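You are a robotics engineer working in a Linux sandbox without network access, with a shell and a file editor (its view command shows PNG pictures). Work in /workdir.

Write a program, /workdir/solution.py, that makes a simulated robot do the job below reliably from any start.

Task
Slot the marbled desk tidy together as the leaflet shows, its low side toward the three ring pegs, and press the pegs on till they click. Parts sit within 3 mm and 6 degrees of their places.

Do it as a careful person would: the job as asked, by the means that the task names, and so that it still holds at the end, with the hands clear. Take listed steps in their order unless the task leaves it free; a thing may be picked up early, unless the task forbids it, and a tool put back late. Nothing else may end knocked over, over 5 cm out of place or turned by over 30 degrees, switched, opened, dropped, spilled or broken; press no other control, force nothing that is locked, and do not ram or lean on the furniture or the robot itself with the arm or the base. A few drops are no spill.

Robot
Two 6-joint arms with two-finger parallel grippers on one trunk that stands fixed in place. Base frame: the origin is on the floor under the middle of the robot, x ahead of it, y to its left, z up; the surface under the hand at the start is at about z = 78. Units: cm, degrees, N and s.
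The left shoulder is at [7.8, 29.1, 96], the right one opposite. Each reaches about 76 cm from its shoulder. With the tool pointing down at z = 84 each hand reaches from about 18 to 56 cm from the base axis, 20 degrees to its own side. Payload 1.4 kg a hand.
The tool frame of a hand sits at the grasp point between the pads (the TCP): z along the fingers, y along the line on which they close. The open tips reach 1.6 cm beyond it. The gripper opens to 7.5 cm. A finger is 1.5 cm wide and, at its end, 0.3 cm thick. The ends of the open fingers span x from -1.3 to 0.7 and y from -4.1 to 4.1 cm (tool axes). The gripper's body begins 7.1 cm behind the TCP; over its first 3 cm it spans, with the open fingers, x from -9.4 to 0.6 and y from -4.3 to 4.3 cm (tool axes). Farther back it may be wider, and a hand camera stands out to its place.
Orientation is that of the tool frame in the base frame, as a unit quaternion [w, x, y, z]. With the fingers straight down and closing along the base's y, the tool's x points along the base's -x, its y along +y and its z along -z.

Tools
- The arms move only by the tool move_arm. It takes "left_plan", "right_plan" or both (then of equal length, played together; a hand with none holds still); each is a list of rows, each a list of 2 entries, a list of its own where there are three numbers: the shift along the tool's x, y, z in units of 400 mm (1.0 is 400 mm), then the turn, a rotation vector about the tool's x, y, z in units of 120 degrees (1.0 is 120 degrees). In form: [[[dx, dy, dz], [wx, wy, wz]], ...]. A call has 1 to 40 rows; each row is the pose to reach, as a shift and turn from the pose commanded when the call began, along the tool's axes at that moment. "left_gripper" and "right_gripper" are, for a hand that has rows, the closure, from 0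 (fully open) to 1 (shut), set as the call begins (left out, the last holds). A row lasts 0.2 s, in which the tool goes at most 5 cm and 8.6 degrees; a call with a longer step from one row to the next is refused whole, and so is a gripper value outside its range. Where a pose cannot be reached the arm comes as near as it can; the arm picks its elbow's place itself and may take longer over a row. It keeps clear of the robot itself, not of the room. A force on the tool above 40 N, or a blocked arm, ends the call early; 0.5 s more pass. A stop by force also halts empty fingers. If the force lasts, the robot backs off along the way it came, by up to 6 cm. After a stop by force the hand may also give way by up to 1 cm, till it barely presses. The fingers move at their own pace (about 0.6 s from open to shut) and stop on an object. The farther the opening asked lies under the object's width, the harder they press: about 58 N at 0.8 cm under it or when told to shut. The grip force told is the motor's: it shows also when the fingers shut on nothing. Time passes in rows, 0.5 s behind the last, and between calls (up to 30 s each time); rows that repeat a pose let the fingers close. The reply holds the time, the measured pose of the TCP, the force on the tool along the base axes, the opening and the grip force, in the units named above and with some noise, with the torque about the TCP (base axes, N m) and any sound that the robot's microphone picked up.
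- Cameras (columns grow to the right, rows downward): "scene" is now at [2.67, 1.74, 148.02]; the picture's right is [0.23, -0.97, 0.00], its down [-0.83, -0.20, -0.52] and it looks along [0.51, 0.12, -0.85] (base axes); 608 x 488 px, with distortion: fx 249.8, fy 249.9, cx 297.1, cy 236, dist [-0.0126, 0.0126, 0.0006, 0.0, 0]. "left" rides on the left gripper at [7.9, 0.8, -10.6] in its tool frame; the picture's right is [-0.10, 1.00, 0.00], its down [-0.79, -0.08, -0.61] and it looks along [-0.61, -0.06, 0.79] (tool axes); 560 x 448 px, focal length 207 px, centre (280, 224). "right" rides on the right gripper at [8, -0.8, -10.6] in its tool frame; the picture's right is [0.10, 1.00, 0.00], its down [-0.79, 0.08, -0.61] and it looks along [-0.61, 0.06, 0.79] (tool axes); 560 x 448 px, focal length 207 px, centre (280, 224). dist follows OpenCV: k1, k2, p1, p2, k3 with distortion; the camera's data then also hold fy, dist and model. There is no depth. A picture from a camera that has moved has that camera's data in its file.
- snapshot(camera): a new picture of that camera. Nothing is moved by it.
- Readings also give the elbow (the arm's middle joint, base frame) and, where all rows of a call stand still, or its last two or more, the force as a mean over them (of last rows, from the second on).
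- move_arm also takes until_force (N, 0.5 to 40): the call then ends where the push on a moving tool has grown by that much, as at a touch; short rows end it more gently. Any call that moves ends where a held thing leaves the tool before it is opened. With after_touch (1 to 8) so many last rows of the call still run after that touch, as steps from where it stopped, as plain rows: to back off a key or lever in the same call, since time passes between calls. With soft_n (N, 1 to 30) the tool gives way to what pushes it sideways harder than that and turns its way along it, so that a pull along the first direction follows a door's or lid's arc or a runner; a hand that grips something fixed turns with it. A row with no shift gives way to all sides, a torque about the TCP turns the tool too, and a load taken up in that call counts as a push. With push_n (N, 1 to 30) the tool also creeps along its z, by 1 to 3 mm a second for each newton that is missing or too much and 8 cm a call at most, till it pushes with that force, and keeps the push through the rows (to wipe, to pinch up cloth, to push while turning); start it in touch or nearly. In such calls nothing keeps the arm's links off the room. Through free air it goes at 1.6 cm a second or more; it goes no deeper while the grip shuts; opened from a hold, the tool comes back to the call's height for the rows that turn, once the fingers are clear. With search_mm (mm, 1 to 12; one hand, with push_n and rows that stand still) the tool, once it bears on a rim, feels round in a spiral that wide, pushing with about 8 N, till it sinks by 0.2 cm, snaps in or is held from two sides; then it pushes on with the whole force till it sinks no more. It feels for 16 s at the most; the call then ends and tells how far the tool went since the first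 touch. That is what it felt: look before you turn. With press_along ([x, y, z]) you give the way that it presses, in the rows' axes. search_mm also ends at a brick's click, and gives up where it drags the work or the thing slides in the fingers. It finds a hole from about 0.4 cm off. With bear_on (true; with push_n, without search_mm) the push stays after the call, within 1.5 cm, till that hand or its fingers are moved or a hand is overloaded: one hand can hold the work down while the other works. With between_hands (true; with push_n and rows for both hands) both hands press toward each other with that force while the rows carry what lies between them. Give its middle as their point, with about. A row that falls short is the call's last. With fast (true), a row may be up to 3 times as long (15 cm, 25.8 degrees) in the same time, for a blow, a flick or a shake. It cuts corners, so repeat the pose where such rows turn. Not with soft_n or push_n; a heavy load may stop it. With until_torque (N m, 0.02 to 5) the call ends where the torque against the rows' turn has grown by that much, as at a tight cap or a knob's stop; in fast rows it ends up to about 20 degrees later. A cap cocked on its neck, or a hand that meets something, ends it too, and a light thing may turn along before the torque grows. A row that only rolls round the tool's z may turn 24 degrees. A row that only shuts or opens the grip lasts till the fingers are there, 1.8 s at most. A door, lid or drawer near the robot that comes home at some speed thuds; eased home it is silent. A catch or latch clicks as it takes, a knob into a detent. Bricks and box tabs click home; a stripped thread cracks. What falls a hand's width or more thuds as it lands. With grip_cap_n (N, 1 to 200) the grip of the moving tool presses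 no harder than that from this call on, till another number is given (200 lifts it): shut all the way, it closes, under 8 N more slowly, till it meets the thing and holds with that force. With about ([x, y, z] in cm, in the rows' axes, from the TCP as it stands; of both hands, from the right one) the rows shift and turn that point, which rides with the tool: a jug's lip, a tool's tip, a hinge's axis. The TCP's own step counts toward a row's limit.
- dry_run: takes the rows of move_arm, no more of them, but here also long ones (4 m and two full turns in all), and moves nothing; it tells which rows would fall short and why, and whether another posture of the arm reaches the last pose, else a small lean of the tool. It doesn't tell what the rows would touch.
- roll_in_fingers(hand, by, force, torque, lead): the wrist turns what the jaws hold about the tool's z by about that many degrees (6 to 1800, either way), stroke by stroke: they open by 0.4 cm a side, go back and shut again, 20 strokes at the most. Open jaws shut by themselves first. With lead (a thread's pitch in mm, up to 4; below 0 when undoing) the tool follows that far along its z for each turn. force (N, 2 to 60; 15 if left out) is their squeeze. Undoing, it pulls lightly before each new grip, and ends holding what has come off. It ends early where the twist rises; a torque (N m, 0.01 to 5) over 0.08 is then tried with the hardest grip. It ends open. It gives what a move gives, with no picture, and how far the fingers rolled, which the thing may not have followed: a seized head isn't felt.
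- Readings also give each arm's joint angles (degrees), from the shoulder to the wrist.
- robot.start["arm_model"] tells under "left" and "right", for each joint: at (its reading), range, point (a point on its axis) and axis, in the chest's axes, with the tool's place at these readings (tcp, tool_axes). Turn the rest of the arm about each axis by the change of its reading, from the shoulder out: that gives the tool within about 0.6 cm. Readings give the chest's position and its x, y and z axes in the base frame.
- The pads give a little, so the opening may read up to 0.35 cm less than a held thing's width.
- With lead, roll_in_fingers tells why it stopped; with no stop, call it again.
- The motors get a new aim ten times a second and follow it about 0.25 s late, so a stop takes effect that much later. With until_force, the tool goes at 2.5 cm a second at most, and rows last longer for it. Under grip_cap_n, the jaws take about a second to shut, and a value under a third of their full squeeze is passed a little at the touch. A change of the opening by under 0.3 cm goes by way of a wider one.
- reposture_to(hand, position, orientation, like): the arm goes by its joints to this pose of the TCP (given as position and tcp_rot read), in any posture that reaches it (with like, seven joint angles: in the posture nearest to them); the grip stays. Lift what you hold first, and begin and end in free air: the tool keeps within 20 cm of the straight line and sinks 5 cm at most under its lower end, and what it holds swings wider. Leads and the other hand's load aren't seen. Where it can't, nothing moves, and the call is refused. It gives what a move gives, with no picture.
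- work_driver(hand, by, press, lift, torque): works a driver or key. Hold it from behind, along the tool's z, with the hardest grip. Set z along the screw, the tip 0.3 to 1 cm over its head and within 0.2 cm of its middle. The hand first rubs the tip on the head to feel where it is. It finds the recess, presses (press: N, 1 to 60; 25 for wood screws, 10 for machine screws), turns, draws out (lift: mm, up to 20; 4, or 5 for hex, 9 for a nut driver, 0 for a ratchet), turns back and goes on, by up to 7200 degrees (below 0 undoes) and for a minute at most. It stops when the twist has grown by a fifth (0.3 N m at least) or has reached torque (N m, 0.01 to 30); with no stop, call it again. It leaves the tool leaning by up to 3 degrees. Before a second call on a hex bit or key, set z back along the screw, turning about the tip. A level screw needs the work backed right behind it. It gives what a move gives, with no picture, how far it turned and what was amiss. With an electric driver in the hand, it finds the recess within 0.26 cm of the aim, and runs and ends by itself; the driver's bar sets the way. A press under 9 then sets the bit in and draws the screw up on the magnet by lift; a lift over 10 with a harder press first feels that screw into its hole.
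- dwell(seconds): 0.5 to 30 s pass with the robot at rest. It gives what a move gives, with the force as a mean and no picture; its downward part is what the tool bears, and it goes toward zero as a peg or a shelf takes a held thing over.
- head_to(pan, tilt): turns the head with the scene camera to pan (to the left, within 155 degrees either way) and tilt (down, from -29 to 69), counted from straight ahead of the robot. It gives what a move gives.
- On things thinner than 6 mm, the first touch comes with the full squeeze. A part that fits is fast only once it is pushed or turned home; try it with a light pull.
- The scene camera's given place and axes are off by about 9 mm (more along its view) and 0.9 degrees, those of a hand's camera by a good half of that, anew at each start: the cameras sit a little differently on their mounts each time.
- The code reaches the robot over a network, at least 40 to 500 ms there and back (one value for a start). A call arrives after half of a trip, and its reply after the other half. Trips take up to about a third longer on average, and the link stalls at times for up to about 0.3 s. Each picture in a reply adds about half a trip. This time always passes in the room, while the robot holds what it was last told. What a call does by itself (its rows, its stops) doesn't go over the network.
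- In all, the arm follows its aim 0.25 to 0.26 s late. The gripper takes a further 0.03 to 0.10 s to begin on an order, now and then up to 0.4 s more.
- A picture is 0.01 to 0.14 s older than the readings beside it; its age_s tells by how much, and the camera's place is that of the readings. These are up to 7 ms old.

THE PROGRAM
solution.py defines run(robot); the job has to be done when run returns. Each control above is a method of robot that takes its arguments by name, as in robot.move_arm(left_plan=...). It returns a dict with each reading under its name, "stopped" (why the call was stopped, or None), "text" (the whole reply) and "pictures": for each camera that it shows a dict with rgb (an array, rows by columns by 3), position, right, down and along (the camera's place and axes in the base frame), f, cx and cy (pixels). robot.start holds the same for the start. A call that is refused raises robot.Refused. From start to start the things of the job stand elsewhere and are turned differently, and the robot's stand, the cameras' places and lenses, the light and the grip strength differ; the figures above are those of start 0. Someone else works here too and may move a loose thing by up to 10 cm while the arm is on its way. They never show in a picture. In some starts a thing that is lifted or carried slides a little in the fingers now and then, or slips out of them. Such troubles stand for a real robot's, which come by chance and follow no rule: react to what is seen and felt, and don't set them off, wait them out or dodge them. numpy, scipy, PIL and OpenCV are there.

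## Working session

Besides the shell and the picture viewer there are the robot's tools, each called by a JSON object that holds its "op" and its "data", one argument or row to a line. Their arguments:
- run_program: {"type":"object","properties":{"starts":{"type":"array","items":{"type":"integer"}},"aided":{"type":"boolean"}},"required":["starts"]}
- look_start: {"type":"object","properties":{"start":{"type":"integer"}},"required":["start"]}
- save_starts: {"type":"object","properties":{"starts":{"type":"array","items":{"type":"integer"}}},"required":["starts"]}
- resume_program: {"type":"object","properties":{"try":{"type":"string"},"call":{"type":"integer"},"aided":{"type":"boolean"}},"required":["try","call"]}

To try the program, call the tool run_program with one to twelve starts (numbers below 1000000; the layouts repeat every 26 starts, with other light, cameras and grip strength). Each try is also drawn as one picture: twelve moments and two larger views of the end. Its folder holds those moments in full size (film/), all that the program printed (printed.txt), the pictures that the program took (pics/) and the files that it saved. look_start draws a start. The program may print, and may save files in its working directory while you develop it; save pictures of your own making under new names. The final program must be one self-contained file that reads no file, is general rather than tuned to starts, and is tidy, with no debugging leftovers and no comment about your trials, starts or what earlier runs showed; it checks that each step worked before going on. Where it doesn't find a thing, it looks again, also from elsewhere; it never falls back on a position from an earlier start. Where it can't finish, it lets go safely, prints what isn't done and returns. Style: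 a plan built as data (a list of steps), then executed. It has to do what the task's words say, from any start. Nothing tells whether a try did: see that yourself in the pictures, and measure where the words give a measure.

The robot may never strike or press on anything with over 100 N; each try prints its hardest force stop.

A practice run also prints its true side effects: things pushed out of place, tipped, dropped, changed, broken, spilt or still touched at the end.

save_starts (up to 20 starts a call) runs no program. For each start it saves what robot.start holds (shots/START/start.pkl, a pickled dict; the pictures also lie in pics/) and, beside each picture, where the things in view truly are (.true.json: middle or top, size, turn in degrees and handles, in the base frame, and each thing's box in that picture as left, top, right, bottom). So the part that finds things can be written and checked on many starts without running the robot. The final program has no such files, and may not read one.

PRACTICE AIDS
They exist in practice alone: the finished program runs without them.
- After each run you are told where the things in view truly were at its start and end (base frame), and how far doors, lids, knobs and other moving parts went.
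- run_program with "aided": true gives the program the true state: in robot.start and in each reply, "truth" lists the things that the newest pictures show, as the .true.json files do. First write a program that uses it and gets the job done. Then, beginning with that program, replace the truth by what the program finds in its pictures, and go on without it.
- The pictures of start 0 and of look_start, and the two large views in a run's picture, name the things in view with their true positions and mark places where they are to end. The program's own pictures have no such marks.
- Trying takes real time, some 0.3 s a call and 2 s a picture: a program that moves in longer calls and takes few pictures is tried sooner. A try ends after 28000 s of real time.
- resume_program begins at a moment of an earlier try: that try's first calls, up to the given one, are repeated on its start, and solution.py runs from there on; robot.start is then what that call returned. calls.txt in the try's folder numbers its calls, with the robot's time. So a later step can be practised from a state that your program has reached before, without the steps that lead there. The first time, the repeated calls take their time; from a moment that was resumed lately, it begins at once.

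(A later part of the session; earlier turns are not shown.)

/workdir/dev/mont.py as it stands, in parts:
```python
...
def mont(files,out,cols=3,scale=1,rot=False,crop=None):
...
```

```bash
cd /workdir && cat dev/p3_vision.py
```

```text
# ---------------------------------------------------------------- fitting shapes to pictures

# Colour: hue, its tolerance, and the least saturation, after white balance.
COLOURS = {"teal": (172, 30, 0.30), "blue": (225, 18, 0.35), "pink": (332, 22, 0.25),
           "yellow": (57, 13, 0.50), "wood": (37, 14, 0.25), "orange": (20, 11, 0.55),
           "purple": (264, 20, 0.35), "brass": (44, 18, 0.35)}
KINDS = list(COLOURS) + ["white", "rim", "dark"]


class Picture:
    def __init__(self, data):
        self.f = np.array([data["f"], data.get("fy", data["f"])], float)
        self.centre = np.array([data["cx"], data["cy"]], float) - 0.5
        self.dist = np.asarray(data.get("dist", np.zeros(5)), float)
        u, _, v = np.linalg.svd(np.array([data["right"], data["down"], data["along"]], float).T)
        self.camera = pose(data["position"], u @ v)
        rgb = np.asarray(data["rgb"], np.float32)
        few = rgb[::4, ::4].reshape(-1, 3)
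        high, low = few.max(1), few.min(1)
        grey = few[(low > 0.65 * high) & (high > np.percentile(high, 50)) & (high < 250)]
        white = np.median(grey / grey.mean(1, keepdims=True), 0) if len(grey) > 100 else np.ones(3)
        self.rgb = (rgb / white).astype(np.float32)
        self.hsv = cv2.cvtColor(cv2.GaussianBlur(self.rgb, (0, 0), 0.7) / 255, cv2.COLOR_RGB2HSV)
        self.free = np.ones(rgb.shape[:2], np.uint8)      # where the gripper hides nothing
        self.maps = {}

    def project(self, points):
        """Pixels of points that are given in the camera's axes."""
        xy = points[..., :2] / np.maximum(points[..., 2:], 0.5)
        if self.dist.any():
            k1, k2, p1, p2, k3 = self.dist
            xy = np.clip(xy, -2, 2)
            x, y = xy[..., 0], xy[..., 1]
            r2 = x * x + y * y
            radial = 1 + r2 * (k1 + r2 * (k2 + r2 * k3))
            xy = np.stack([x * radial + 2 * p1 * x * y + p2 * (r2 + 2 * x * x),
                           y * radial + p1 * (r2 + 2 * y * y) + 2 * p2 * x * y], -1)
        return xy * self.f + self.centre

    def rays(self, pixels):
        matrix = np.array([[self.f[0], 0, self.centre[0]], [0, self.f[1], self.centre[1]], [0, 0, 1]])
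        xy = cv2.undistortPoints(np.asarray(pixels, float).reshape(-1, 1, 2), matrix, self.dist)[:, 0]
        return np.c_[xy, np.ones(len(xy))] @ self.camera[:3, :3].T

    def on_level(self, pixels, z):
        rays, eye = self.rays(pixels), self.camera[:3, 3]
        return eye + rays * (z - eye[2]) / np.minimum(rays[:, 2:], -1e-3)

    def shows(self, pixels, margin=3):
        size = np.array(self.free.shape[::-1])
        inside = ((pixels >= margin) & (pixels <= size - 1 - margin)).all(-1)
        index = np.clip(np.rint(pixels), 0, size - 1).astype(int)
        return inside & (self.free[index[..., 1], index[..., 0]] > 0)

    def likeness(self, kind):
        """How much each pixel looks like that colour, from 0 to 1; for white, its lightness."""
        if kind not in self.maps:
            hue, saturation, value = cv2.split(self.hsv)
            if kind in COLOURS:
                middle, tolerance, least = COLOURS[kind]
                like = np.clip(2.5 - 2 * np.abs(wrap(hue - middle)) / tolerance, 0, 1)
                like *= np.clip((saturation - least) / 0.15 + 0.7, 0, 1) * np.clip(value / 0.06 - 0.7, 0, 1)
            elif kind == "dark":
                like = -2.0 * np.log(np.clip(self.rgb.max(2), 60, 160))
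            else:
                like = np.log(self.rgb.min(2) + 12) * (1.5 if kind == "white" else 6.0)
            self.maps[kind] = like.astype(np.float32)
        return self.maps[kind]


def read_at(image, pixels):
    xy = pixels.astype(np.float32)
    return cv2.remap(image, xy[..., 0], xy[..., 1], cv2.INTER_LINEAR, borderMode=cv2.BORDER_REPLICATE)


def round_edges(foot, profile, colour, eye):
    """The outline of a turned body, as seen from the eye, in short edges."""
    angles = np.arange(24) * 15 * RAD
    ring = np.c_[np.cos(angles), np.sin(angles), np.zeros(24)]
    points = np.vstack([ring * radius + (0, 0, z) for radius, z in profile]) + foot
    ahead = unit(points.mean(0) - eye)
    side = unit(np.cross(ahead, (0.3, 0.5, 0.1)))
    seen = (points - eye) @ np.array([side, np.cross(ahead, side)]).T / ((points - eye) @ ahead)[:, None]
    hull = points[cv2.convexHull((seen * 1000).astype(np.float32), returnPoints=False).ravel()]
    edges = []
    for start, end in zip(hull, np.roll(hull, -1, 0)):
        outward = unit(np.cross(end - start, start - eye))
        outward *= np.sign(outward @ (start - points.mean(0)))
        edges.append((start, end, outward, outward, colour))
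    return edges


def hidden(points, eye, parts):
    """Which of the points lie behind a block of the parts, each a (shape, pose)."""
    out = np.zeros(len(points), bool)
    for shape, frame in parts:
        if shape.blocks:
            planes, back = np.array(shape.blocks), inv(frame)
            start = apply(back, points)
            rate = np.einsum("bpk,nk->nbp", planes[..., :3], apply(back, eye) - start)
            room = planes[..., 3] - np.einsum("bpk,nk->nbp", planes[..., :3], start)
            when = room / np.where(np.abs(rate) < 1e-9, 1e-9, rate)
            enter = np.where(rate < -1e-9, when, 0).max(2).clip(0)
            leave = np.where(rate >= -1e-9, when, 1).min(2).clip(None, 1)
            out |= (enter < leave).any(1)
    return out


class Outline:
    """Points on the visible outline of a body (a list of parts) with that pose in the camera."""

    def __init__(self, picture, body, frame, others=(), spacing=4.0, clip=True):
        eye = inv(frame)[:3, 3]
        rows = []
        for number, (shape, place) in enumerate(body):
            local_eye = apply(inv(place), eye)
            edges = shape.edges + [e for r in shape.rounds for e in round_edges(*r, local_eye)]
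            if not edges:
                continue
            start, end, one, other = (np.array([e[i] for e in edges], float) for i in range(4))
            view = local_eye - start
            keep = ((one * view).sum(1) * (other * view).sum(1) < 0) | (one == other).all(1)
            ends = apply(frame @ place, np.array([start, end]))
            length = np.linalg.norm(np.diff(picture.project(ends), axis=0)[0], axis=1)
            count = np.where(keep & (length > 1.5), np.clip(np.rint(length / spacing), 1, 70), 0).astype(int)
            which = np.repeat(np.arange(len(edges)), count)
            part = (np.arange(len(which)) - np.repeat(np.cumsum(count) - count, count) + 0.5) / count[which]
            rotation = place[:3, :3].T
            rows.append(np.c_[apply(place, start[which] + part[:, None] * (end - start)[which]),
                              unit(end - start)[which] @ rotation, unit(one + other)[which] @ rotation,
                              np.array([KINDS.index(e[4]) for e in edges])[which],
                              np.full(len(which), number), count[which]])
        rows = np.vstack(rows) if rows else np.zeros((0, 12))
        seen = apply(frame, rows[:, :3])
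        keep = seen[:, 2] > 2
        if clip:
            keep &= picture.shows(picture.project(seen))
        rows = rows[keep]
        across = unit(np.cross(rows[:, 3:6], rows[:, :3] - eye))
        across *= np.sign((across * rows[:, 6:9]).sum(1, keepdims=True))
        keep = ~hidden(rows[:, :3] + 0.04 * across, eye, body)
        for side in (-0.15, 0.15):
            keep &= ~hidden(apply(frame, rows[:, :3] + side * across), np.zeros(3), others)
        rows = rows[keep]
        self.points, self.along, self.across = rows[:, :3], rows[:, 3:6], across[keep]
        self.kind, self.part = rows[:, 9].astype(int), rows[:, 10].astype(int)
        self.weight = np.minimum(1, 12 / rows[:, 11]) ** 0.5      # a long edge shares its errors

    def in_picture(self, picture, frame):
        """Pixels, outward normals, and how the former move along the latter with a step of the body."""
        seen = apply(frame, self.points)
        pixels = picture.project(seen)
        tangent = unit(picture.project(seen + 0.01 * self.along @ frame[:3, :3].T) - pixels)
        normal = tangent[:, ::-1] * (1, -1)
        outward = picture.project(seen + 0.01 * self.across @ frame[:3, :3].T) - pixels
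        normal *= np.where((normal * outward).sum(1, keepdims=True) < 0, -1, 1)
        gain = normal * picture.f / seen[:, 2:]
        gain = np.c_[gain, -(gain * seen[:, :2]).sum(1) / seen[:, 2]] @ frame[:3, :3]
        return pixels, normal, np.c_[gain, np.cross(self.points, gain) * RAD]


def edge_profiles(picture, outline, pixels, normal, reach):
    """Offsets along each normal, and how much the picture looks like that edge at each of them."""
    offsets = np.arange(-reach - 2, reach + 2.01, 0.5)
    line = pixels[:, None] + offsets[:, None] * normal[:, None]
    tangent = (normal[:, ::-1] * (1, -1))[:, None]
    colour = sum(read_at(picture.rgb, line + t * tangent) for t in (-1, 0, 1)) / 3
    change = colour[:, 5:-3] - colour[:, 3:-5]
    slope = np.sqrt((change ** 2).mean(2))
    level = colour[:, 4:-4].mean(2) + 25
    agree = np.zeros_like(slope)
    for kind in np.unique(outline.kind):
        rows = outline.kind == kind
        like = read_at(picture.likeness(KINDS[kind]), line[rows])
        agree[rows] = np.clip(like[:, :-8] - like[:, 8:], 0, 1)
        if KINDS[kind] in ("white", "rim"):
            slope[rows] = np.maximum(-change[rows].mean(2), 0)
    strength = slope / (slope + 0.04 * level) * (0.12 + 0.88 * agree) * picture.shows(line[:, 4:-4], 1)
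    return offsets[4:-4], slope, strength


def edge_offsets(offsets, slope, strength, expected, sigma):
    """The likeliest edge near the expected offset, to a fraction of a pixel, and its strength."""
    peak = (slope[:, 1:-1] >= slope[:, :-2]) & (slope[:, 1:-1] > slope[:, 2:])
    near = np.exp(-0.5 * ((offsets[1:-1] - expected[:, None]) / sigma) ** 2)
    best = (strength[:, 1:-1] * peak * near).argmax(1) + 1
    rows = np.arange(len(best))
    before, at, after = (slope[rows, best + i] for i in (-1, 0, 1))
    fraction = np.clip((before - after) / np.minimum(before - 2 * at + after, -1e-6) / 2, -0.5, 0.5)
    return offsets[best] + 0.5 * fraction, strength[rows, best] * peak[rows, best - 1]


class Fit:
    """A body's pose in the camera, the information on it, and the share of the outline that was seen."""

    def __init__(self, frame, information, outline, hits):
        self.frame, self.information, self.outline, self.hits = frame, information, outline, hits
        self.count = int(hits.sum())
        self.share = self.count / max(len(hits), 1)

    def share_of(self, *parts):
        rows = np.isin(self.outline.part, parts)
        return (self.hits[rows].mean() if rows.any() else 0.0), int(rows.sum())


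EDGE_NOISE = 0.7      # pixels


def fit(picture, body, guess, covariance, others=(), reaches=(6, 3, 2), start=None):
    """Moves the body's pose in the camera from the guess till its outline lies on the picture's edges."""
    frame = guess if start is None else start
    prior = np.linalg.inv(covariance)
    for reach in reaches:
        outline = Outline(picture, body, frame, others)
        if len(outline.points) < 6:
            return Fit(frame, np.zeros((6, 6)), outline, np.zeros(len(outline.points), bool))
        pixels, normal, gain = outline.in_picture(picture, frame)
        profiles = edge_profiles(picture, outline, pixels, normal, reach)
        moved, pull = np.zeros(6), prior @ six_of(inv(frame) @ guess)
        for sigma in np.geomspace(reach * 0.7, max(0.6, reach * 0.25), 5):
            found, strength = edge_offsets(*profiles, gain @ moved, sigma)
            for _ in range(2):
                weight = strength * outline.weight / (1 + ((found - gain @ moved) / sigma) ** 2) ** 2
                weight /= EDGE_NOISE ** 2
                information = gain.T @ (weight[:, None] * gain)
                moved = np.linalg.solve(information + prior, gain.T @ (weight * found) + pull)
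        frame = frame @ step(moved)
    return Fit(frame, information, outline, (np.abs(found - gain @ moved) < 0.9) & (strength > 0.25))


def match(picture, outline, frames, blur):
    """How well the outline agrees with the colours of the picture, for each pose in the camera."""
    total, count = np.zeros(len(frames)), np.zeros(len(frames))
    for kind in np.unique(outline.kind):
        rows = outline.kind == kind
        like = cv2.GaussianBlur(picture.likeness(KINDS[kind]), (0, 0), blur)
        gap = 0.3 * outline.across[rows]
        points = np.vstack([outline.points[rows] - gap, outline.points[rows] + gap]).astype(np.float32)
        for at in range(0, len(frames), 2000):
            some = frames[at:at + 2000].astype(np.float32)
            pixels = picture.project((some[:, :3, :3] @ points.T + some[:, :3, 3:]).transpose(0, 2, 1))
            inside, outside = np.split(read_at(like, pixels), 2, 1)
            shown = np.logical_and(*np.split(picture.shows(pixels), 2, 1))
            limit = 0.4 if KINDS[kind] == "rim" else 1.0
            total[at:at + 2000] += (np.clip(inside - outside, -limit, limit) * shown).sum(1)
            count[at:at + 2000] += shown.sum(1)
    return total / np.maximum(count, 0.6 * len(outline.points) + 1)


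def hide_gripper(picture, mount, opening):
    """Marks the pixels that the hand's own fingers and body cover."""
    seen = inv(mount)
    outlines = [np.array([(0.75, -5.6, -6.3), (0.75, 5.6, -6.3), (3, 7, -12), (3, -7, -12)])]
    for side in (-1, 1):
        rim = np.vstack([FINGER_END[:1], FINGER_FRONT, FINGER_ROOT, FINGER_REAR[::-1], FINGER_END[1:]])
        pad = np.vstack([rim[-6:], (0.75, 0, TIP), (0.75, 0, -7.1)])
        front = np.vstack([rim[1:9], (0.75, 0, -7.1), (0.75, 0, TIP)])
        outlines += [finger(points, opening, side) for points in (rim, pad, front)]
    covered = np.zeros_like(picture.free)
    for points in outlines:
        cv2.fillPoly(covered, [np.rint(picture.project(apply(seen, points))).astype(np.int32)], 1)
    lowest = int(picture.project(apply(seen, [(0.75, 0, -6.3)]))[0, 1])
    covered[lowest:, 130:430] = 1
    picture.free = 1 - cv2.dilate(covered, np.ones((5, 5), np.uint8))


def grid(*axes):
    return np.stack(np.meshgrid(*axes, indexing="ij"), -1).reshape(-1, len(axes))


def span(limit, pitch):
    count = int(round(limit / pitch))
    return np.arange(-count, count + 1) * pitch


def steps(sixes):
    out = np.tile(np.eye(4), (len(sixes), 1, 1))
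    out[:, :3, 3] = sixes[:, :3]
    out[:, :3, :3] = Rotation.from_rotvec(sixes[:, 3:], degrees=True).as_matrix()
    return out


def best_few(scores, sixes, count, apart):
    """The best candidates that differ by more than apart in some respect."""
    chosen, scores = [], scores.copy()
    while len(chosen) < count and scores.max() > -1:
        chosen.append(int(scores.argmax()))
        scores[(np.abs(sixes - sixes[chosen[-1]]) <= apart).all(1)] = -9
    return chosen


def calibrate_mount(picture, mount, opening):
    """The camera's pose in the tool, found from where it sees the fingers."""
    body, guess = [(fingers_shape(opening), np.eye(4))], inv(mount)
    sixes = grid(span(1.5, 0.3), span(1.5, 0.15), span(1.5, 0.15), [0], [0], [0])
    frames = guess @ steps(sixes)
    scores = match(picture, Outline(picture, body, guess), frames, 1.0)
    fits = [fit(picture, body, guess, spread(0.6, 0.6, 0.6, 0.4, 0.4, 0.4), reaches=(5, 3, 2), start=frames[i])
            for i in best_few(scores, sixes, 3, 0.35)]
    return max(fits, key=lambda f: f.count)
```

```bash
cd /workdir && cat dev/lib0.py dev/dbg.py dev/mont.py dev/t6.py dev/t7.py
```

```text
import numpy as np, cv2, pickle, time
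from scipy.spatial.transform import Rotation as Rot

DOWN = np.diag([-1.0, 1.0, -1.0])
def rz(d): return Rot.from_euler('z', d, degrees=True).as_matrix()
def ry(d): return Rot.from_euler('y', d, degrees=True).as_matrix()
def rx(d): return Rot.from_euler('x', d, degrees=True).as_matrix()
def qmat(q): return Rot.from_quat([q[1], q[2], q[3], q[0]]).as_matrix()
def rvec(R): return Rot.from_matrix(R).as_rotvec(degrees=True)
def rmat(v): return Rot.from_rotvec(v, degrees=True).as_matrix()
np.set_printoptions(precision=2, suppress=True, linewidth=160)

class Arm:
    def __init__(s, robot, side, log):
        s.robot, s.side, s.log = robot, side, log
        s.read(robot.start)
        s.cp, s.cR = s.p.copy(), s.R.copy()
        s.K = Kin(robot.start, side); s.quiet = False
    def read(s, r):
        s.r = r
        s.p = np.array(r[s.side + '_position'], float)
        s.R = qmat(r[s.side + '_tcp_rot'])
        s.F = np.array(r[s.side + '_force'], float)
        s.q = np.array(r[s.side + '_joint angles'], float)
        s.open = r[s.side + '_opening']
    def go(s, p, R=None, step=3.0, astep=7.0, hold=1, grip=None, **kw):
        R = s.cR if R is None else R
        d = s.cR.T @ (np.array(p, float) - s.cp); w = rvec(s.cR.T @ R)
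        n = int(max(1, np.ceil(np.linalg.norm(d) / step), np.ceil(np.linalg.norm(w) / astep)))
        rows = [[list(d * i / n / 40), list(w * i / n / 120)] for i in list(range(1, n + 1)) + [n] * hold]
        q = s.q[s.K.k]
        for i in range(1, n + 1):
            q, m = s.K.ik(s.cp + s.cR @ d * i / n, s.cR @ rmat(w * i / n), q)
            if m < 1 or q[2] < 10: print('UNREACHABLE', s.side, p, i, n, q, m); return None
        a = {s.side + '_plan': rows}
        if grip is not None: a[s.side + '_gripper'] = grip
        r = s.robot.move_arm(**a, **kw)
        s.read(r); s.cp, s.cR = np.array(p, float), R
        if r['stopped'] or 'out of reach' in r['text']:
            print(r['stopped'], [l for l in r['text'].split('\n') if 'reach' in l]); s.cp, s.cR = s.p.copy(), s.R.copy()
        if not s.quiet: print(s.side, 'cmd', s.cp, 'got', s.p - s.cp, 'rot', rvec(s.R @ s.cR.T), 'q', s.q, 'F', s.F, 'open', s.open, [(k, v) for k, v in r.items() if 'sound' in k or 'heard' in k])
        s.log.append(('move', s.side, s.cp.copy(), s.cR.copy(), r))
        return r
    def snap(s, cam=None):
        r = s.robot.snapshot(camera=cam or s.side)
        s.log.append(('snap', s.side, s.cp.copy(), s.cR.copy(), r))
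        return r

class Kin:
    def __init__(s, start, side):
        m = start['arm_model'][side]
        k = [i for i in range(7) if np.linalg.norm(m['axis'][i]) > .5]
        s.k = k
        C = np.array(start['chest axes']).T; c = np.array(start['chest position'])
        s.at = np.array(m['at'])[k]; s.lim = np.array(m['range'])[k]
        s.pt = np.array(m['point'])[k] @ C.T + c
        s.ax = np.array(m['axis'])[k] @ C.T; s.ax /= np.linalg.norm(s.ax, axis=1)[:, None]
        s.tcp = C @ np.array(m['tcp']) + c
        u, _, v = np.linalg.svd(C @ np.array(m['tool_axes']).T); s.R0 = u @ v
    def fk(s, q, full=False):
        R, t = np.eye(3), np.zeros(3); A = []; P = []
        for a, p, d in zip(s.ax, s.pt, np.asarray(q) - s.at):
            A.append(R @ a); P.append(R @ p + t)
            Q = cv2.Rodrigues(a * np.radians(d))[0]
            t = t + R @ (p - Q @ p); R = R @ Q
        p, R = R @ s.tcp + t, R @ s.R0
        if not full: return p, R
        A, P = np.array(A), np.array(P)
        return p, R, np.vstack([np.cross(A, p - P).T * np.pi / 180, A.T]), P
    def ik(s, p, R, q=None):
        q = s.at.copy() if q is None else np.array(q, float)
        for _ in range(60):
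            p0, R0, J, _ = s.fk(q, True)
            e = np.r_[p - p0, rvec(R @ R0.T)]
            if np.abs(e).max() < 1e-3: break
            d = np.linalg.solve(J.T @ J + 1e-4 * np.eye(6), J.T @ e)
            q = q + d * min(1, 20 / np.abs(d).max())
        ok = np.abs(e).max() < .05
        return q, (min((q - s.lim[:, 0]).min(), (s.lim[:, 1] - q).min()) if ok else -99)
import pickle,glob,sys,time,json
np.set_printoptions(precision=2, suppress=True, linewidth=170)
def draw(pic,body,frame,others=(),fitres=None,scale=2,im=None,col=(255,0,0),crop=None):
    if im is None: im=cv2.resize(np.clip(pic.rgb,0,255).astype(np.uint8),None,fx=scale,fy=scale,interpolation=cv2.INTER_CUBIC)
    o=fitres.outline if fitres is not None else Outline(pic,body,frame,others)
    px=pic.project(apply(frame,o.points))
    for i,p in enumerate(px):
        c=col if fitres is None else ((0,255,0) if fitres.hits[i] else (255,0,0))
        cv2.circle(im,tuple(np.rint(((p+.5)*scale-.5)*16).astype(int)),16,c,-1,cv2.LINE_AA,4)
    return im
def show(ims,cols=2,name='pics/a.png'):
    h=max(i.shape[0] for i in ims);w=max(i.shape[1] for i in ims)
    M=np.zeros((h*((len(ims)+cols-1)//cols),w*min(cols,len(ims)),3),np.uint8)
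    for k,i in enumerate(ims): M[k//cols*h:k//cols*h+i.shape[0],k%cols*w:k%cols*w+i.shape[1]]=i
    cv2.imwrite(name,M[:,:,::-1])
import sys,glob
from PIL import Image
import numpy as np
def mont(files,out,cols=3,scale=1,rot=False,crop=None):
    ims=[Image.open(f).convert('RGB') for f in files]
    if crop: ims=[i.crop(crop) for i in ims]
    if rot: ims=[i.rotate(180) for i in ims]
    ims=[i.resize((int(i.width*scale),int(i.height*scale)),Image.BICUBIC) for i in ims]
    w=max(i.width for i in ims);h=max(i.height for i in ims)
    M=Image.new('RGB',(w*min(cols,len(ims)),h*((len(ims)+cols-1)//cols)))
    for k,i in enumerate(ims): M.paste(i,((k%cols)*w,(k//cols)*h))
    M.save(out)
if __name__=='__main__':
    f=[x for x in sorted(glob.glob(sys.argv[1]+'/pics/*.png')) if '/000_' not in x]
    kw=eval('dict('+(sys.argv[3] if len(sys.argv)>3 else '')+')')
    f=eval('f['+(sys.argv[2] if len(sys.argv)>2 else ':')+']'); print([x.split('/')[-1] for x in f])
    mont(f,'pics/a.png',**kw)
for f in ('p1_geom','p2_shapes','p3_vision','dbg'): exec(open(f'dev/{f}.py').read())
def tool(r,side):
    q=r[side+'_tcp_rot']; return pose(r[side+'_position'],Rotation.from_quat([*q[1:],q[0]]).as_matrix())
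ims=[];allres={}
for s in (0,12,18):
    st,log=pickle.load(open(f'runs/008_start{s}/log.pkl','rb'))
    T={t['name']:t for t in st['truth']}
    b=T['tidy base']; r=T['panel board']
    B=flat(*b['centre'][:2],78+BASE_HEIGHT,b['yaw']); Rk=flat(*r['centre'][:2],78.9,r['yaw']+90)
    rack=[(rack_shape(),np.eye(4))]+[(panel_shape(c),flat(0,y,0,180*(i==4))) for i,(c,y) in enumerate(zip('teal blue teal pink teal yellow teal'.split(),RACK_Y))]
    base=[(base_shape(GROOVE_Y,STUD_X),np.eye(4))]
    both=[(sh,Rk@p) for sh,p in rack]+[(sh,B@p) for sh,p in base]
    mount={};res=[]
    for side in('left','right'):
        p=Picture(st['pictures'][side]); F=calibrate_mount(p,inv(tool(st,side))@p.camera,7.5); mount[side]=inv(F.frame)
        print(s,side,six_of(inv(tool(st,side))@p.camera@F.frame),F.share)
    last={}
    for kind,side,cp,cR,r in log:
        if kind=='move': mv=r; continue
        p=Picture(r['pictures'][side]); Tt=tool(mv,side)
        if len(res)%8==0:
            F=calibrate_mount(p,mount[side],7.5); print('    recal',side,six_of(mount[side]@F.frame),F.share)
        hide_gripper(p,mount[side],7.5)
        sixes=grid([0],[0],[0],span(9,.75),span(9,.75),span(8,2))
        frames=inv(mount[side])@steps(sixes)@inv(Tt)
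        t0=time.time()
        o=Outline(p,both,inv(Tt@mount[side]),spacing=10)
        sc=match(p,o,frames,2.0)
        A=adjoint(Tt); C=A@spread(1,1,1,5,5,5)@A.T
        fits=[fit(p,both,inv(Tt@mount[side]),C,start=frames[i],reaches=(8,5,3,2)) for i in best_few(sc,sixes,3,1.6)]
        F=max(fits,key=lambda f:f.count)
        Ttrue=inv(F.frame)@inv(mount[side]); Ai=np.linalg.inv(A)
        cov=Ai@np.linalg.inv(F.information+np.linalg.inv(C))@Ai.T
        q=np.array(mv[side+'_joint angles'])
        if s==0 or F.share<.5: print(side[0],q[[0,1,3,4,5,6]].round(),'dp',Ttrue[:3,3]-Tt[:3,3],'dR',turn_of(Ttrue@inv(Tt)),'%.2f %d'%(F.share,F.count),'sd %.2f %.2f'%(np.sqrt(np.diag(cov))[:3].max(),np.sqrt(np.diag(cov))[3:].max()))
        res.append((side,q,Tt,Ttrue,cov,F.share,F.count,pose(cp,cR),mv[side+'_force']))
        if s==0 and len(res) in(1,5,9,30): 
            im=draw(p,None,F.frame,fitres=F); im[cv2.resize(p.free,None,fx=2,fy=2)==0,2]=200; ims.append(cv2.resize(im[:680],None,fx=.8,fy=.8,interpolation=cv2.INTER_AREA))
    allres[s]=res
pickle.dump(allres,open('dev/kin.pkl','wb'))
show(ims)
exec(open('dev/lib0.py').read())
for f in ('p1_geom','dbg'): exec(open(f'dev/{f}.py').read())
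allres=pickle.load(open('dev/kin.pkl','rb'))
def feats(K,q,Tt,Tc,F):
    p,R,J,P=K.fk(q,True)
    f={}
    f['off']=(J,4)
    d=p-K.pt[0]
    f['baseT']=(np.vstack([np.eye(3),np.zeros((3,3))]),1)
    f['baseR']=(np.vstack([np.cross(np.eye(3),d).T*RAD,np.eye(3)]),2)
    f['toolT']=(np.vstack([R,np.zeros((3,3))]),1)
    f['toolR']=(np.vstack([np.zeros((3,3)),R]),1)
    f['gain']=(J*(q-K.at)/50,2)
    f['sin']=(np.hstack([J*np.sin(q*RAD),J*np.cos(q*RAD)]),1)
    # gravity torque
    coms=[(P[1]+P[2])/2,(P[2]+P[3])/2,P[4],(P[5]+p)/2]; ms=[1.2,1.0,.5,.8]; first=[1,2,3,5]
    tau=np.array([sum(m*np.dot(J[3:,j],np.cross(c-P[j],[0,0,-.0981])) for c,m,l in zip(coms,ms,first) if l>=j) for j in range(6)])
    f['sag']=(J*tau,1)
    qc=K.ik(Tc[:3,3],Tc[:3,:3],q)[0]; qm=K.ik(Tt[:3,3],Tt[:3,:3],q)[0]
    f['lag']=(J*(qc-qm),2)
    f['lagsign']=(J*np.tanh((qc-qm)/.05),.3)
    f['link']=(np.hstack([np.vstack([unit(P[j+1]-P[j])[:,None],np.zeros((3,1))]) for j in(1,2)]),.5)
    return f
for model in (['off'],['off','baseT'],['off','baseT','baseR'],['off','baseT','baseR','sag'],['off','baseT','baseR','gain'],['off','baseT','baseR','lag'],['off','baseT','baseR','lagsign'],['off','baseT','baseR','toolT','toolR'],['off','baseT','baseR','toolT','toolR','sag','lagsign'],['off','baseT','baseR','toolT','toolR','sag','gain','lagsign','sin','link']):
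  print(model)
  for s,res in allres.items():
    st=pickle.load(open(f'shots/{s}/start.pkl','rb'))
    for side in('left',):
        K=Kin(st,side); X=[];Y=[]
        for sd,q,Tt,Ttrue,cov,sh,cnt,Tc,F in res:
            if sd!=side: continue
            f=feats(K,q[K.k],Tt,Tc,F); X.append(np.hstack([f[m][0] for m in model])); Y.append(np.r_[Ttrue[:3,3]-Tt[:3,3],turn_of(Ttrue@inv(Tt))])
        sig=np.concatenate([[f[m][1]]*f[m][0].shape[1] for m in model]); X=np.array(X);Y=np.array(Y); w=1/np.array([.1,.1,.1,.25,.25,.25])
        def solve(idx):
            A=(X[idx]*w[:,None]).reshape(-1,X.shape[2]); return np.linalg.solve(A.T@A+np.diag(1/sig**2),A.T@(Y[idx]*w).ravel())
        loo=np.array([Y[i]-X[i]@solve(np.arange(len(Y))!=i) for i in range(len(Y))])
        print('  ',s,side,np.sqrt((loo**2).mean(0)), solve(np.arange(len(Y))) if len(model) in(3,7) else '')
```

```bash
cd /workdir && python3 tt.py | head -60; cat tt.py; cat dev/t8.py dev/t9.py; ls shots/0 shots/0/pics
```

```text
== 0 [29.04, 16.56, 100.1] [27.53, -44.1, 99.9] [13.5, 58.7] [-0.0, 0.01, 96.0] 249.8 206.9
   tidy base [48.3, 28.7, 79.2] [18.0, 16.0, 2.2] 139.0
   panel board [43.5, -3.5, 79.4] [37.0, 19.0, 2.9] -90.0
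   pegs [([54.5, -8.5, 79.1], 1.8), ([31.8, -10.1, 79.1], 1.8), ([30.0, -15.4, 79.1], 1.8)]
    [('c', 43.5, 12.3, 8.4, 0.0), ('l', 43.5, 7.9, 8.7, 0.0), ('c', 43.5, 3.5, 8.4, 0.0), ('l', 43.5, -0.9, 5.7, 0.0), ('c', 43.5, -5.3, 8.4, 180.0), ('l', 43.5, -9.7, 7.2, 0.0), ('c', 43.5, -14.1, 8.4, 0.0)]
    [('dial', [57.5, -56.0, 82.8]), ('kitchen timer', [57.5, -56.0, 79.7]), ('heart charm', [65.1, 11.1, 78.5]), ('rose charm', [66.5, 16.5, 78.5])]
== 1 [29.12, 16.44, 100.09] [27.8, -43.69, 100.05] [6.0, 59.1] [0.0, -0.02, 96.03] 286.0 206.9
   tidy base [43.1, 31.8, 79.1] [18.0, 16.0, 2.2] 73.0
   panel board [43.5, -3.5, 79.4] [37.0, 19.0, 2.9] -90.0
   pegs [([31.6, -7.7, 79.1], 1.8), ([51.4, -21.0, 80.0], 1.8), ([37.7, -19.1, 80.0], 1.8)]
    [('c', 43.5, 12.3, 8.4, 0.0), ('l', 43.5, 7.9, 8.7, 0.0), ('c', 43.5, 3.5, 8.4, 0.0), ('l', 43.5, -0.9, 5.7, 0.0), ('c', 43.5, -5.3, 8.4, 180.0), ('l', 43.5, -9.7, 7.2, 0.0), ('c', 43.5, -14.1, 8.4, 0.0)]
    [('dial', [57.5, -56.0, 82.8]), ('kitchen timer', [57.5, -56.0, 79.7]), ('heart charm', [65.1, 11.1, 78.5]), ('rose charm', [66.5, 16.5, 78.5])]
== 2 [26.26, 7.77, 100.06] [35.19, -23.02, 100.1] [-0.8, 56.6] [-0.03, -0.0, 95.98] 273.3 206.9
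   tidy base [47.4, 19.5, 79.1] [18.0, 16.0, 2.2] 25.0
   panel board [49.6, -15.6, 79.4] [37.0, 19.0, 2.9] -92.0
   pegs [([36.7, -10.3, 79.1], 1.8), ([34.9, -27.9, 79.1], 1.8), ([57.4, -29.8, 80.0], 1.8)]
    [('c', 50.0, 0.2, 8.4, -2.0), ('l', 49.9, -4.2, 8.7, -2.0), ('c', 49.8, -8.6, 8.4, -2.0), ('l', 49.7, -13.0, 5.7, -2.0), ('c', 49.5, -17.4, 8.4, 178.0), ('l', 49.4, -21.8, 7.2, -2.0), ('c', 49.3, -26.2, 8.4, -2.0)]
    [('baking paper', [73.0, -24.1, 78.2])]
== 3 [25.82, 8.84, 100.12] [29.52, -15.59, 100.12] [1.7, 61.2] [0.0, 0.01, 95.98] 307.3 206.9
   tidy base [47.0, 23.4, 79.2] [18.0, 16.0, 2.2] -107.0
   panel board [38.5, -8.5, 79.4] [37.0, 19.0, 2.9] -90.0
   pegs [([27.2, -18.5, 79.1], 1.8), ([49.8, -18.9, 79.1], 1.8), ([26.9, -25.1, 79.1], 1.8)]
    [('c', 38.5, 7.3, 8.4, 0.0), ('l', 38.5, 2.9, 8.7, 0.0), ('c', 38.5, -1.5, 8.4, 0.0), ('l', 38.5, -5.9, 5.7, 0.0), ('c', 38.5, -10.3, 8.4, 180.0), ('l', 38.5, -14.7, 7.2, 0.0), ('c', 38.5, -19.1, 8.4, 0.0)]
    [('baking paper', [63.0, -19.1, 78.2]), ('heart charm', [60.1, 6.1, 78.5]), ('rose charm', [61.5, 11.5, 78.5]), ('baking paper', [65.9, -19.3, 78.2])]
== 4 [28.76, 17.07, 103.18] [26.36, -7.27, 100.08] [8.7, 61.5] [0.01, 0.0, 95.99] 285.1 206.9
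   tidy base [45.6, 28.2, 79.2] [18.0, 16.0, 2.2] -166.0
   panel board [34.6, -4.8, 79.4] [37.0, 19.0, 2.9] -89.0
   pegs [([27.1, -20.8, 80.0], 1.8), ([31.3, -19.5, 80.0], 1.8), ([49.4, 4.8, 79.1], 1.8)]
    [('c', 34.4, 11.0, 8.4, 1.0), ('l', 34.5, 6.6, 8.7, 1.0), ('c', 34.5, 2.2, 8.4, 1.0), ('l', 34.6, -2.2, 5.7, 1.0), ('c', 34.6, -6.6, 8.4, -179.0), ('l', 34.7, -11.0, 7.2, 1.0), ('c', 34.7, -15.4, 8.4, 1.0)]
    [('heart charm', [60.1, 11.1, 78.5]), ('rose charm', [61.5, 16.5, 78.5]), ('baking paper', [63.0, -14.1, 78.2]), ('star charm', [65.1, 12.2, 78.4])]
== 5 [30.97, 12.78, 100.1] [24.62, -47.81, 100.06] [11.9, 63.5] [-0.01, -0.01, 96.01] 270.7 206.9
   tidy base [46.4, 24.6, 79.1] [18.0, 16.0, 2.2] 101.0
   panel board [48.5, -13.5, 79.4] [37.0, 19.0, 2.9] -90.0
   pegs [([59.7, -18.8, 79.1], 1.8), ([37.0, -18.8, 79.1], 1.8), ([51.4, -27.4, 80.0], 1.8)]
    [('c', 48.5, 2.3, 8.4, 0.0), ('l', 48.5, -2.1, 8.7, 0.0), ('c', 48.5, -6.5, 8.4, 0.0), ('l', 48.5, -10.9, 5.7, 0.0), ('c', 48.5, -15.3, 8.4, 180.0), ('l', 48.5, -19.7, 7.2, 0.0), ('c', 48.5, -24.1, 8.4, 0.0)]
    []
== 6 [27.03, 4.34, 100.1] [30.0, -25.68, 100.1] [-11.3, 58.5] [0.02, 0.0, 96.0] 241.0 206.9
   tidy base [49.6, 13.5, 79.1] [18.0, 16.0, 2.2] -26.0
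   panel board [47.2, -21.1, 79.4] [37.0, 19.0, 2.9] -93.0
   pegs [([43.6, -35.3, 80.0], 1.8), ([59.6, -22.9, 79.1], 1.8), ([37.7, -32.3, 80.0], 1.8)]
    [('c', 47.9, -5.3, 8.4, -3.0), ('l', 47.7, -9.7, 8.7, -3.0), ('c', 47.5, -14.1, 8.4, -3.0), ('l', 47.3, -18.5, 5.7, -3.0), ('c', 47.1, -22.9, 8.4, 177.0), ('l', 46.9, -27.2, 7.2, -3.0), ('c', 46.7, -31.6, 8.4, -3.0)]
    []
== 7 [30.78, 12.95, 100.1] [24.46, -48.14, 100.03] [17.0, 61.8] [0.02, 0.02, 96.0] 239.8 206.9
   tidy base [47.2, 21.4, 79.1] [18.0, 16.0, 2.2] 153.0
   panel board [48.5, -13.5, 79.4] [37.0, 19.0, 2.9] -90.0
   pegs [([35.8, -12.0, 79.1], 1.8), ([37.5, -21.4, 79.1], 1.8), ([37.4, -28.7, 79.1], 1.8)]
    [('c', 48.5, 2.3, 8.4, 0.0), ('l', 48.5, -2.1, 8.7, 0.0), ('c', 48.5, -6.5, 8.4, 0.0), ('l', 48.5, -10.9, 5.7, 0.0), ('c', 48.5, -15.3, 8.4, 180.0), ('l', 48.5, -19.7, 7.2, 0.0), ('c', 48.5, -24.1, 8.4, 0.0)]
    []
== 8 [27.12, 3.83, 100.08] [30.62, -24.92, 100.09] [-8.1, 59.6] [0.01, -0.01, 95.99] 244.5 206.9
   tidy base [45.3, 12.4, 79.1] [18.0, 16.0, 2.2] 113.0
   panel board [42.5, -21.7, 79.4] [37.0, 19.0, 2.9] -88.0
   pegs [([54.1, -13.2, 79.1], 1.8), ([34.4, -24.4, 80.0], 1.8), ([50.9, -21.9, 80.0], 1.8)]
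    [('c', 41.9, -5.9, 8.4, 2.0), ('l', 42.0, -10.3, 8.7, 2.0), ('c', 42.2, -14.7, 8.4, 2.0), ('l', 42.4, -19.1, 5.7, 2.0), ('c', 42.5, -23.5, 8.4, -178.0), ('l', 42.7, -27.9, 7.2, 2.0), ('c', 42.8, -32.3, 8.4, 2.0)]
    [('baking paper', [68.0, -29.1, 78.2]), ('heart charm', [65.1, -3.9, 78.5]), ('rose charm', [66.5, 1.5, 78.5])]
== 9 [25.9, 8.58, 100.13] [29.25, -16.15, 100.09] [6.3, 57.0] [0.01, -0.01, 96.01] 318.8 206.9
   tidy base [46.0, 29.2, 79.1] [18.0, 16.0, 2.2] 103.0
   panel board [46.0, -11.6, 79.4] [37.0, 19.0, 2.9] -94.0
   pegs [([59.9, -18.9, 79.1], 1.8), ([59.4, -14.5, 79.1], 1.8), ([37.2, -14.8, 80.0], 1.8)]
    [('c', 47.1, 4.2, 8.4, -4.0), ('l', 46.8, -0.2, 8.7, -4.0), ('c', 46.5, -4.6, 8.4, -4.0), ('l', 46.2, -9.0, 5.7, -4.0), ('c', 45.9, -13.4, 8.4, 176.0), ('l', 45.6, -17.8, 7.2, -4.0), ('c', 45.3, -22.2, 8.4, -4.0)]
    []
import json,sys,pickle
for s in range(26):
    th={}
    for c in ['scene','left','right']:
        d=json.load(open(f'shots/{s}/pics/000_{c}.true.json'))
        for t in d['things']:
            th[(t['name'],tuple(t['centre']))]=t
    d=pickle.load(open(f'shots/{s}/start.pkl','rb'))
    print('==',s,d['left_position'],d['right_position'],d['head pan, tilt'],d['chest position'], d['pictures']['scene']['f'], d['pictures']['left']['f'])
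    for k,t in th.items():
        if t['name'] in('tidy base','panel board'): print('  ',t['name'],t['centre'],t['size'],t['yaw'])
    print('   pegs',[(t['centre'],t['size'][0]) for k,t in th.items() if t['name']=='ring peg'])
    P=sorted([t for k,t in th.items() if 'panel' in t['name'] and 'board' not in t['name']],key=lambda t:-t['centre'][1])
    print('   ',[(t['name'][0],t['centre'][0],t['centre'][1],t['size'][2],t['yaw']) for t in P])
    print('   ',[(t['name'],t['centre']) for k,t in th.items() if not any(w in t['name'] for w in('panel','peg','tidy'))])
exec(open('dev/lib0.py').read())
import json
def ok(K,p,R):
    q,m=K.ik(np.array(p),R); return m>2 and q[2]>15
def mint(K,p,yaws):
    for t in range(0,65,5):
        if any(ok(K,p,rz(y)@ry(-t)@DOWN) for y in yaws): return t
    return 99
for s in range(26):
    st=pickle.load(open(f'shots/{s}/start.pkl','rb')); KL,KR=Kin(st,'left'),Kin(st,'right')
    th={}
    for c in ['scene','left','right']:
        for t in json.load(open(f'shots/{s}/pics/000_{c}.true.json'))['things']: th[(t['name'],tuple(t['centre']))]=t
    P=sorted([t for t in th.values() if t['name'] in('long panel','cross panel')],key=lambda t:-t['centre'][1])
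    tops=[85.4,87.6,85.4,84.6,85.4,86.1,85.4]
    f=lambda K:' '.join('%2d'%mint(K,[t['centre'][0],t['centre'][1],z+2],[0]) for t,z in zip(P,tops))
    pegs=[t['centre'] for t in th.values() if t['name']=='ring peg']
    g=lambda K,y0:' '.join('%2d'%mint(K,[c[0],c[1],c[2]+3],[np.degrees(np.arctan2(c[1]-y0,c[0]-6))]) for c in pegs)
    b=[t for t in th.values() if t['name']=='tidy base'][0]
    print('%2d'%s,'L',f(KL),'| R',f(KR),'| pegs L',g(KL,30),'R',g(KR,-30),'| rack',P[3]['centre'][:2],'base',b['centre'][:2])
exec(open('dev/lib0.py').read())
st=pickle.load(open('shots/17/start.pkl','rb')); K=Kin(st,'left')
def m(p,R):
    th=np.degrees(np.arctan2(p[1]-30,p[0]-6)); yaw=np.degrees(np.arctan2(-R[1,0],-R[0,0]))
    q,mm=K.ik(np.array(p),R,[-th,30,80,60,90,np.clip((yaw-th+180)%360-180,-110,110)]); return (int(q[2]),int(mm)) if mm>-99 else (0,-99)
for c in ([44.5,14],[46,11],[48,11],[38,28],[34,28]):
  th=np.degrees(np.arctan2(c[1]-30,c[0]-6)); print(c,round(th), round(np.hypot(c[0]-6,c[1]-30),1))
  for t in (20,35):
   for dy in (-20,0,20):
    B=rz(th+dy); c3=np.r_[c,0]
    f=lambda x,y,z,yaw,t:m(c3+B@[x,y,0]+[0,0,z],rz(th+dy+yaw)@ry(-t)@DOWN)
    print('  t',t,'dy',dy,'long',f(0,5.4,88.5,0,t),'cross+',[f(x,0,93.5,90,t) for x in(-6.6,2.2,6.6)],'cross-',[f(x,0,93.5,-90,t) for x in(-6.6,2.2,6.6)],'peg',f(4.4,-6.2,84,-90,0),f(4.4,6.2,84,90,0))
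shots/0:
pics
start.pkl

shots/0/pics:
000_left.json
000_left.png
000_left.true.json
000_right.json
000_right.png
000_right.true.json
000_scene.json
000_scene.png
000_scene.true.json
```

View /workdir/start0/pics/000_scene.png

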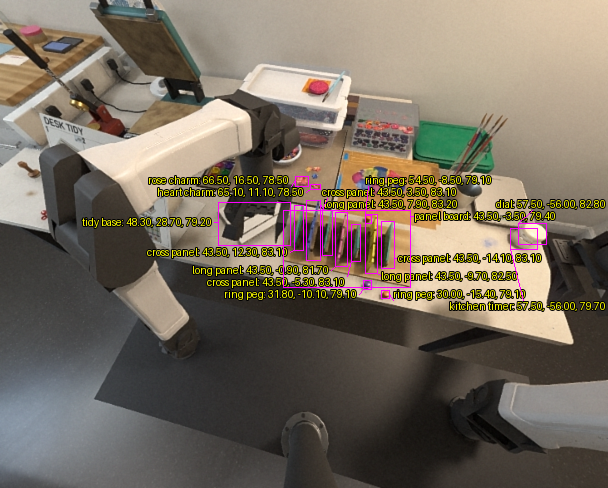

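```bash
cd /workdir && python3 dev/t8.py; python3 - <<'E'
import pickle,numpy as np
st=pickle.load(open('shots/0/start.pkl','rb'))
print(st.keys()); m=st['arm_model']['left']
for k in m: print(k,m[k])
print({k:(v if k!='rgb' else v.shape) for k,v in st['pictures']['scene'].items()})
E
```

```text
 0 L  0  0  0  5 15 25 35 | R 30 25 10  0  0  0  0 | pegs L 35  0 10 R 15  0  0 | rack [43.5, -0.9] base [48.3, 28.7]
 1 L  0  0  0  5 15 25 35 | R 30 25 10  0  0  0  0 | pegs L  0 50 25 R  0  0  0 | rack [43.5, -0.9] base [43.1, 31.8]
 2 L 20 30 35 45 60 99 99 | R 20 15  5  0  0  0  0 | pegs L 10 40 99 R  0  0 10 | rack [49.7, -13.0] base [47.4, 19.5]
 3 L  0  0  0  5 15 30 45 | R 10  0  0  0  0  0  0 | pegs L 15 45 30 R  0  0  0 | rack [38.5, -5.9] base [47.0, 23.4]
 4 L  0  0  0  0  0 10 25 | R 10  0  0  0  0  0  0 | pegs L 20 20  5 R  0  0 20 | rack [34.6, -2.2] base [45.6, 28.2]
 5 L 10 20 30 35 50 99 99 | R 20 15  5  0  0  0  0 | pegs L 99 25 99 R 20  0  0 | rack [48.5, -10.9] base [46.4, 24.6]
 6 L 25 35 45 55 99 99 99 | R  5  5  0  0  0  0  0 | pegs L 99 99 55 R  0 15  0 | rack [47.3, -18.5] base [49.6, 13.5]
 7 L 10 20 30 35 50 99 99 | R 20 15  5  0  0  0  0 | pegs L 10 30 45 R  0  0  0 | rack [48.5, -10.9] base [47.2, 21.4]
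 8 L 10 25 35 50 99 99 99 | R  0  0  0  0  0  0  0 | pegs L 40 35 50 R 10  0  0 | rack [42.4, -19.1] base [45.3, 12.4]
 9 L  5 15 20 30 40 55 99 | R 20 15  5  0  0  0  0 | pegs L 99 55 20 R 20 20  0 | rack [46.2, -9.0] base [46.0, 29.2]
10 L  0  0  0  0  5 15 25 | R 45 35 20 10  5  0  0 | pegs L  0 45  0 R  0 10  0 | rack [43.5, 4.1] base [43.1, 32.4]
11 L  0  0  0  0  5 15 25 | R 55 40 25 15 10  5  0 | pegs L 20  0 35 R  0 15  0 | rack [44.7, 5.2] base [39.4, 38.4]
12 L  5 15 20 25 35 50 99 | R 25 20 10  5  0  0  0 | pegs L 99 55 99 R 20 20  0 | rack [48.1, -6.8] base [47.5, 26.2]
13 L  0  0  5 15 30 45 60 | R  5  0  0  0  0  0  0 | pegs L 35 50  0 R  0  0 25 | rack [40.7, -8.8] base [42.2, 31.3]
14 L  0 10 15 25 35 50 99 | R 10 10  0  0  0  0  0 | pegs L  0 45 20 R  0 10  0 | rack [44.3, -9.1] base [42.4, 21.8]
15 L 20 35 40 55 99 99 99 | R 15 10  5  0  0  0  0 | pegs L 50 20 55 R 20  0  0 | rack [49.6, -16.1] base [46.4, 18.7]
16 L  0  5 10 15 25 35 45 | R 40 35 20 15 10  5  0 | pegs L 25 55  0 R  0 20  5 | rack [48.5, -0.9] base [45.7, 33.4]
17 L 30 40 50 99 99 99 99 | R 10  5  0  0  0  0  0 | pegs L 30 99 50 R  0 15  0 | rack [50.0, -19.4] base [51.3, 10.6]
18 L  0  0  0  0  0 10 20 | R 35 25 10  0  0  0  0 | pegs L 25 40 35 R  0  5  0 | rack [40.5, 2.2] base [43.2, 31.1]
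19 L  0  0  0  0  5 10 20 | R 45 35 20 10  0  0  0 | pegs L  0 20 20 R  0 30  0 | rack [42.7, 4.0] base [41.1, 39.8]
20 L  0 10 15 20 35 45 60 | R 25 15  5  0  0  0  0 | pegs L 50 50 30 R 20  0  0 | rack [45.9, -6.7] base [44.3, 27.7]
21 L  0  0  0  5 15 25 35 | R 30 25 10  0  0  0  0 | pegs L  0 20  5 R  0  0  0 | rack [43.5, -0.9] base [41.4, 33.3]
22 L  0  0  0  0  5 15 25 | R 20 10  0  0  0  0  0 | pegs L  0 45 25 R  0  0  0 | rack [38.5, -0.9] base [38.5, 37.5]
23 L  0  5 10 15 25 35 45 | R 45 35 25 15 10  5  0 | pegs L 30 40 15 R  0  0  0 | rack [48.7, 0.6] base [46.4, 32.6]
24 L  5 10 15 25 35 50 99 | R 25 20 10  5  0  0  0 | pegs L 99 40 10 R 15 25  0 | rack [47.8, -6.5] base [46.9, 29.0]
25 L  5 10 15 20 30 40 50 | R 40 30 20 15 10  5  0 | pegs L 35 20  5 R  0  0  0 | rack [49.4, -2.2] base [46.7, 29.8]
dict_keys(['stopped', 'text', 'clock', 'left_position', 'left_tcp_rot', 'left_force', 'left_torque', 'left_opening', 'left_finger_force', 'left_joint angles', 'left_elbow', 'right_position', 'right_tcp_rot', 'right_force', 'right_torque', 'right_opening', 'right_finger_force', 'right_joint angles', 'right_elbow', 'chest position', 'chest axes', 'head pan, tilt', 'pictures', 'arm_model'])
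at [25.89, 7.08, 0.0, 92.27, 80.29, 89.69, 25.76]
range [[-148.0, 173.0], [-88.0, 118.0], [0.0, 0.0], [2.0, 175.0], [-88.0, 88.0], [2.0, 178.0], [-118.0, 118.0]]
point [[6.0, 30.0, -4.09], [7.8, 29.12, 0.0], [7.8, 29.12, 0.0], [10.73, 27.7, 26.2], [33.35, 16.72, 28.14], [36.95, 14.98, 20.76], [33.4, 16.68, 17.21]]
axis [[0.0, 0.0, -1.0], [0.4366, 0.8996, 0.0], [0.0, 0.0, 0.0], [0.4366, 0.8996, 0.0], [0.4366, 0.8996, 0.0], [0.8996, -0.4366, 0.0061], [-0.0031, 0.0076, 1.0]]
slides [False, False, False, False, False, False, False]
tcp [29.05, 16.59, 4.09]
tool_axes [[-1.0, 0.0022, -0.0031], [0.0022, 1.0, -0.0076], [0.0031, -0.0076, -1.0]]
{'position': array([  2.67,   1.74, 148.02]), 'right': array([ 0.2334, -0.9724,  0.    ]), 'down': array([-0.8309, -0.1994, -0.5195]), 'along': array([ 0.5052,  0.1212, -0.8544]), 'f': 249.8, 'cx': 297.1, 'cy': 236.0, 'fy': 249.9, 'dist': array([-0.0126,  0.0126,  0.0006,  0.    ,  0.    ]), 'model': 'radial', 'age_s': 0.019, 'rgb': (488, 608, 3)}
```

```bash
cd /workdir && python3 - <<'E'
import sys; sys.path.insert(0,'dev')
from mont import mont
mont([f'shots/{s}/pics/000_scene.png' for s in (2,6,15,17,12,19)],'pics/a.png',cols=3,scale=1.1,crop=(0,0,608,400))
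E
```

```text
(no output)
```

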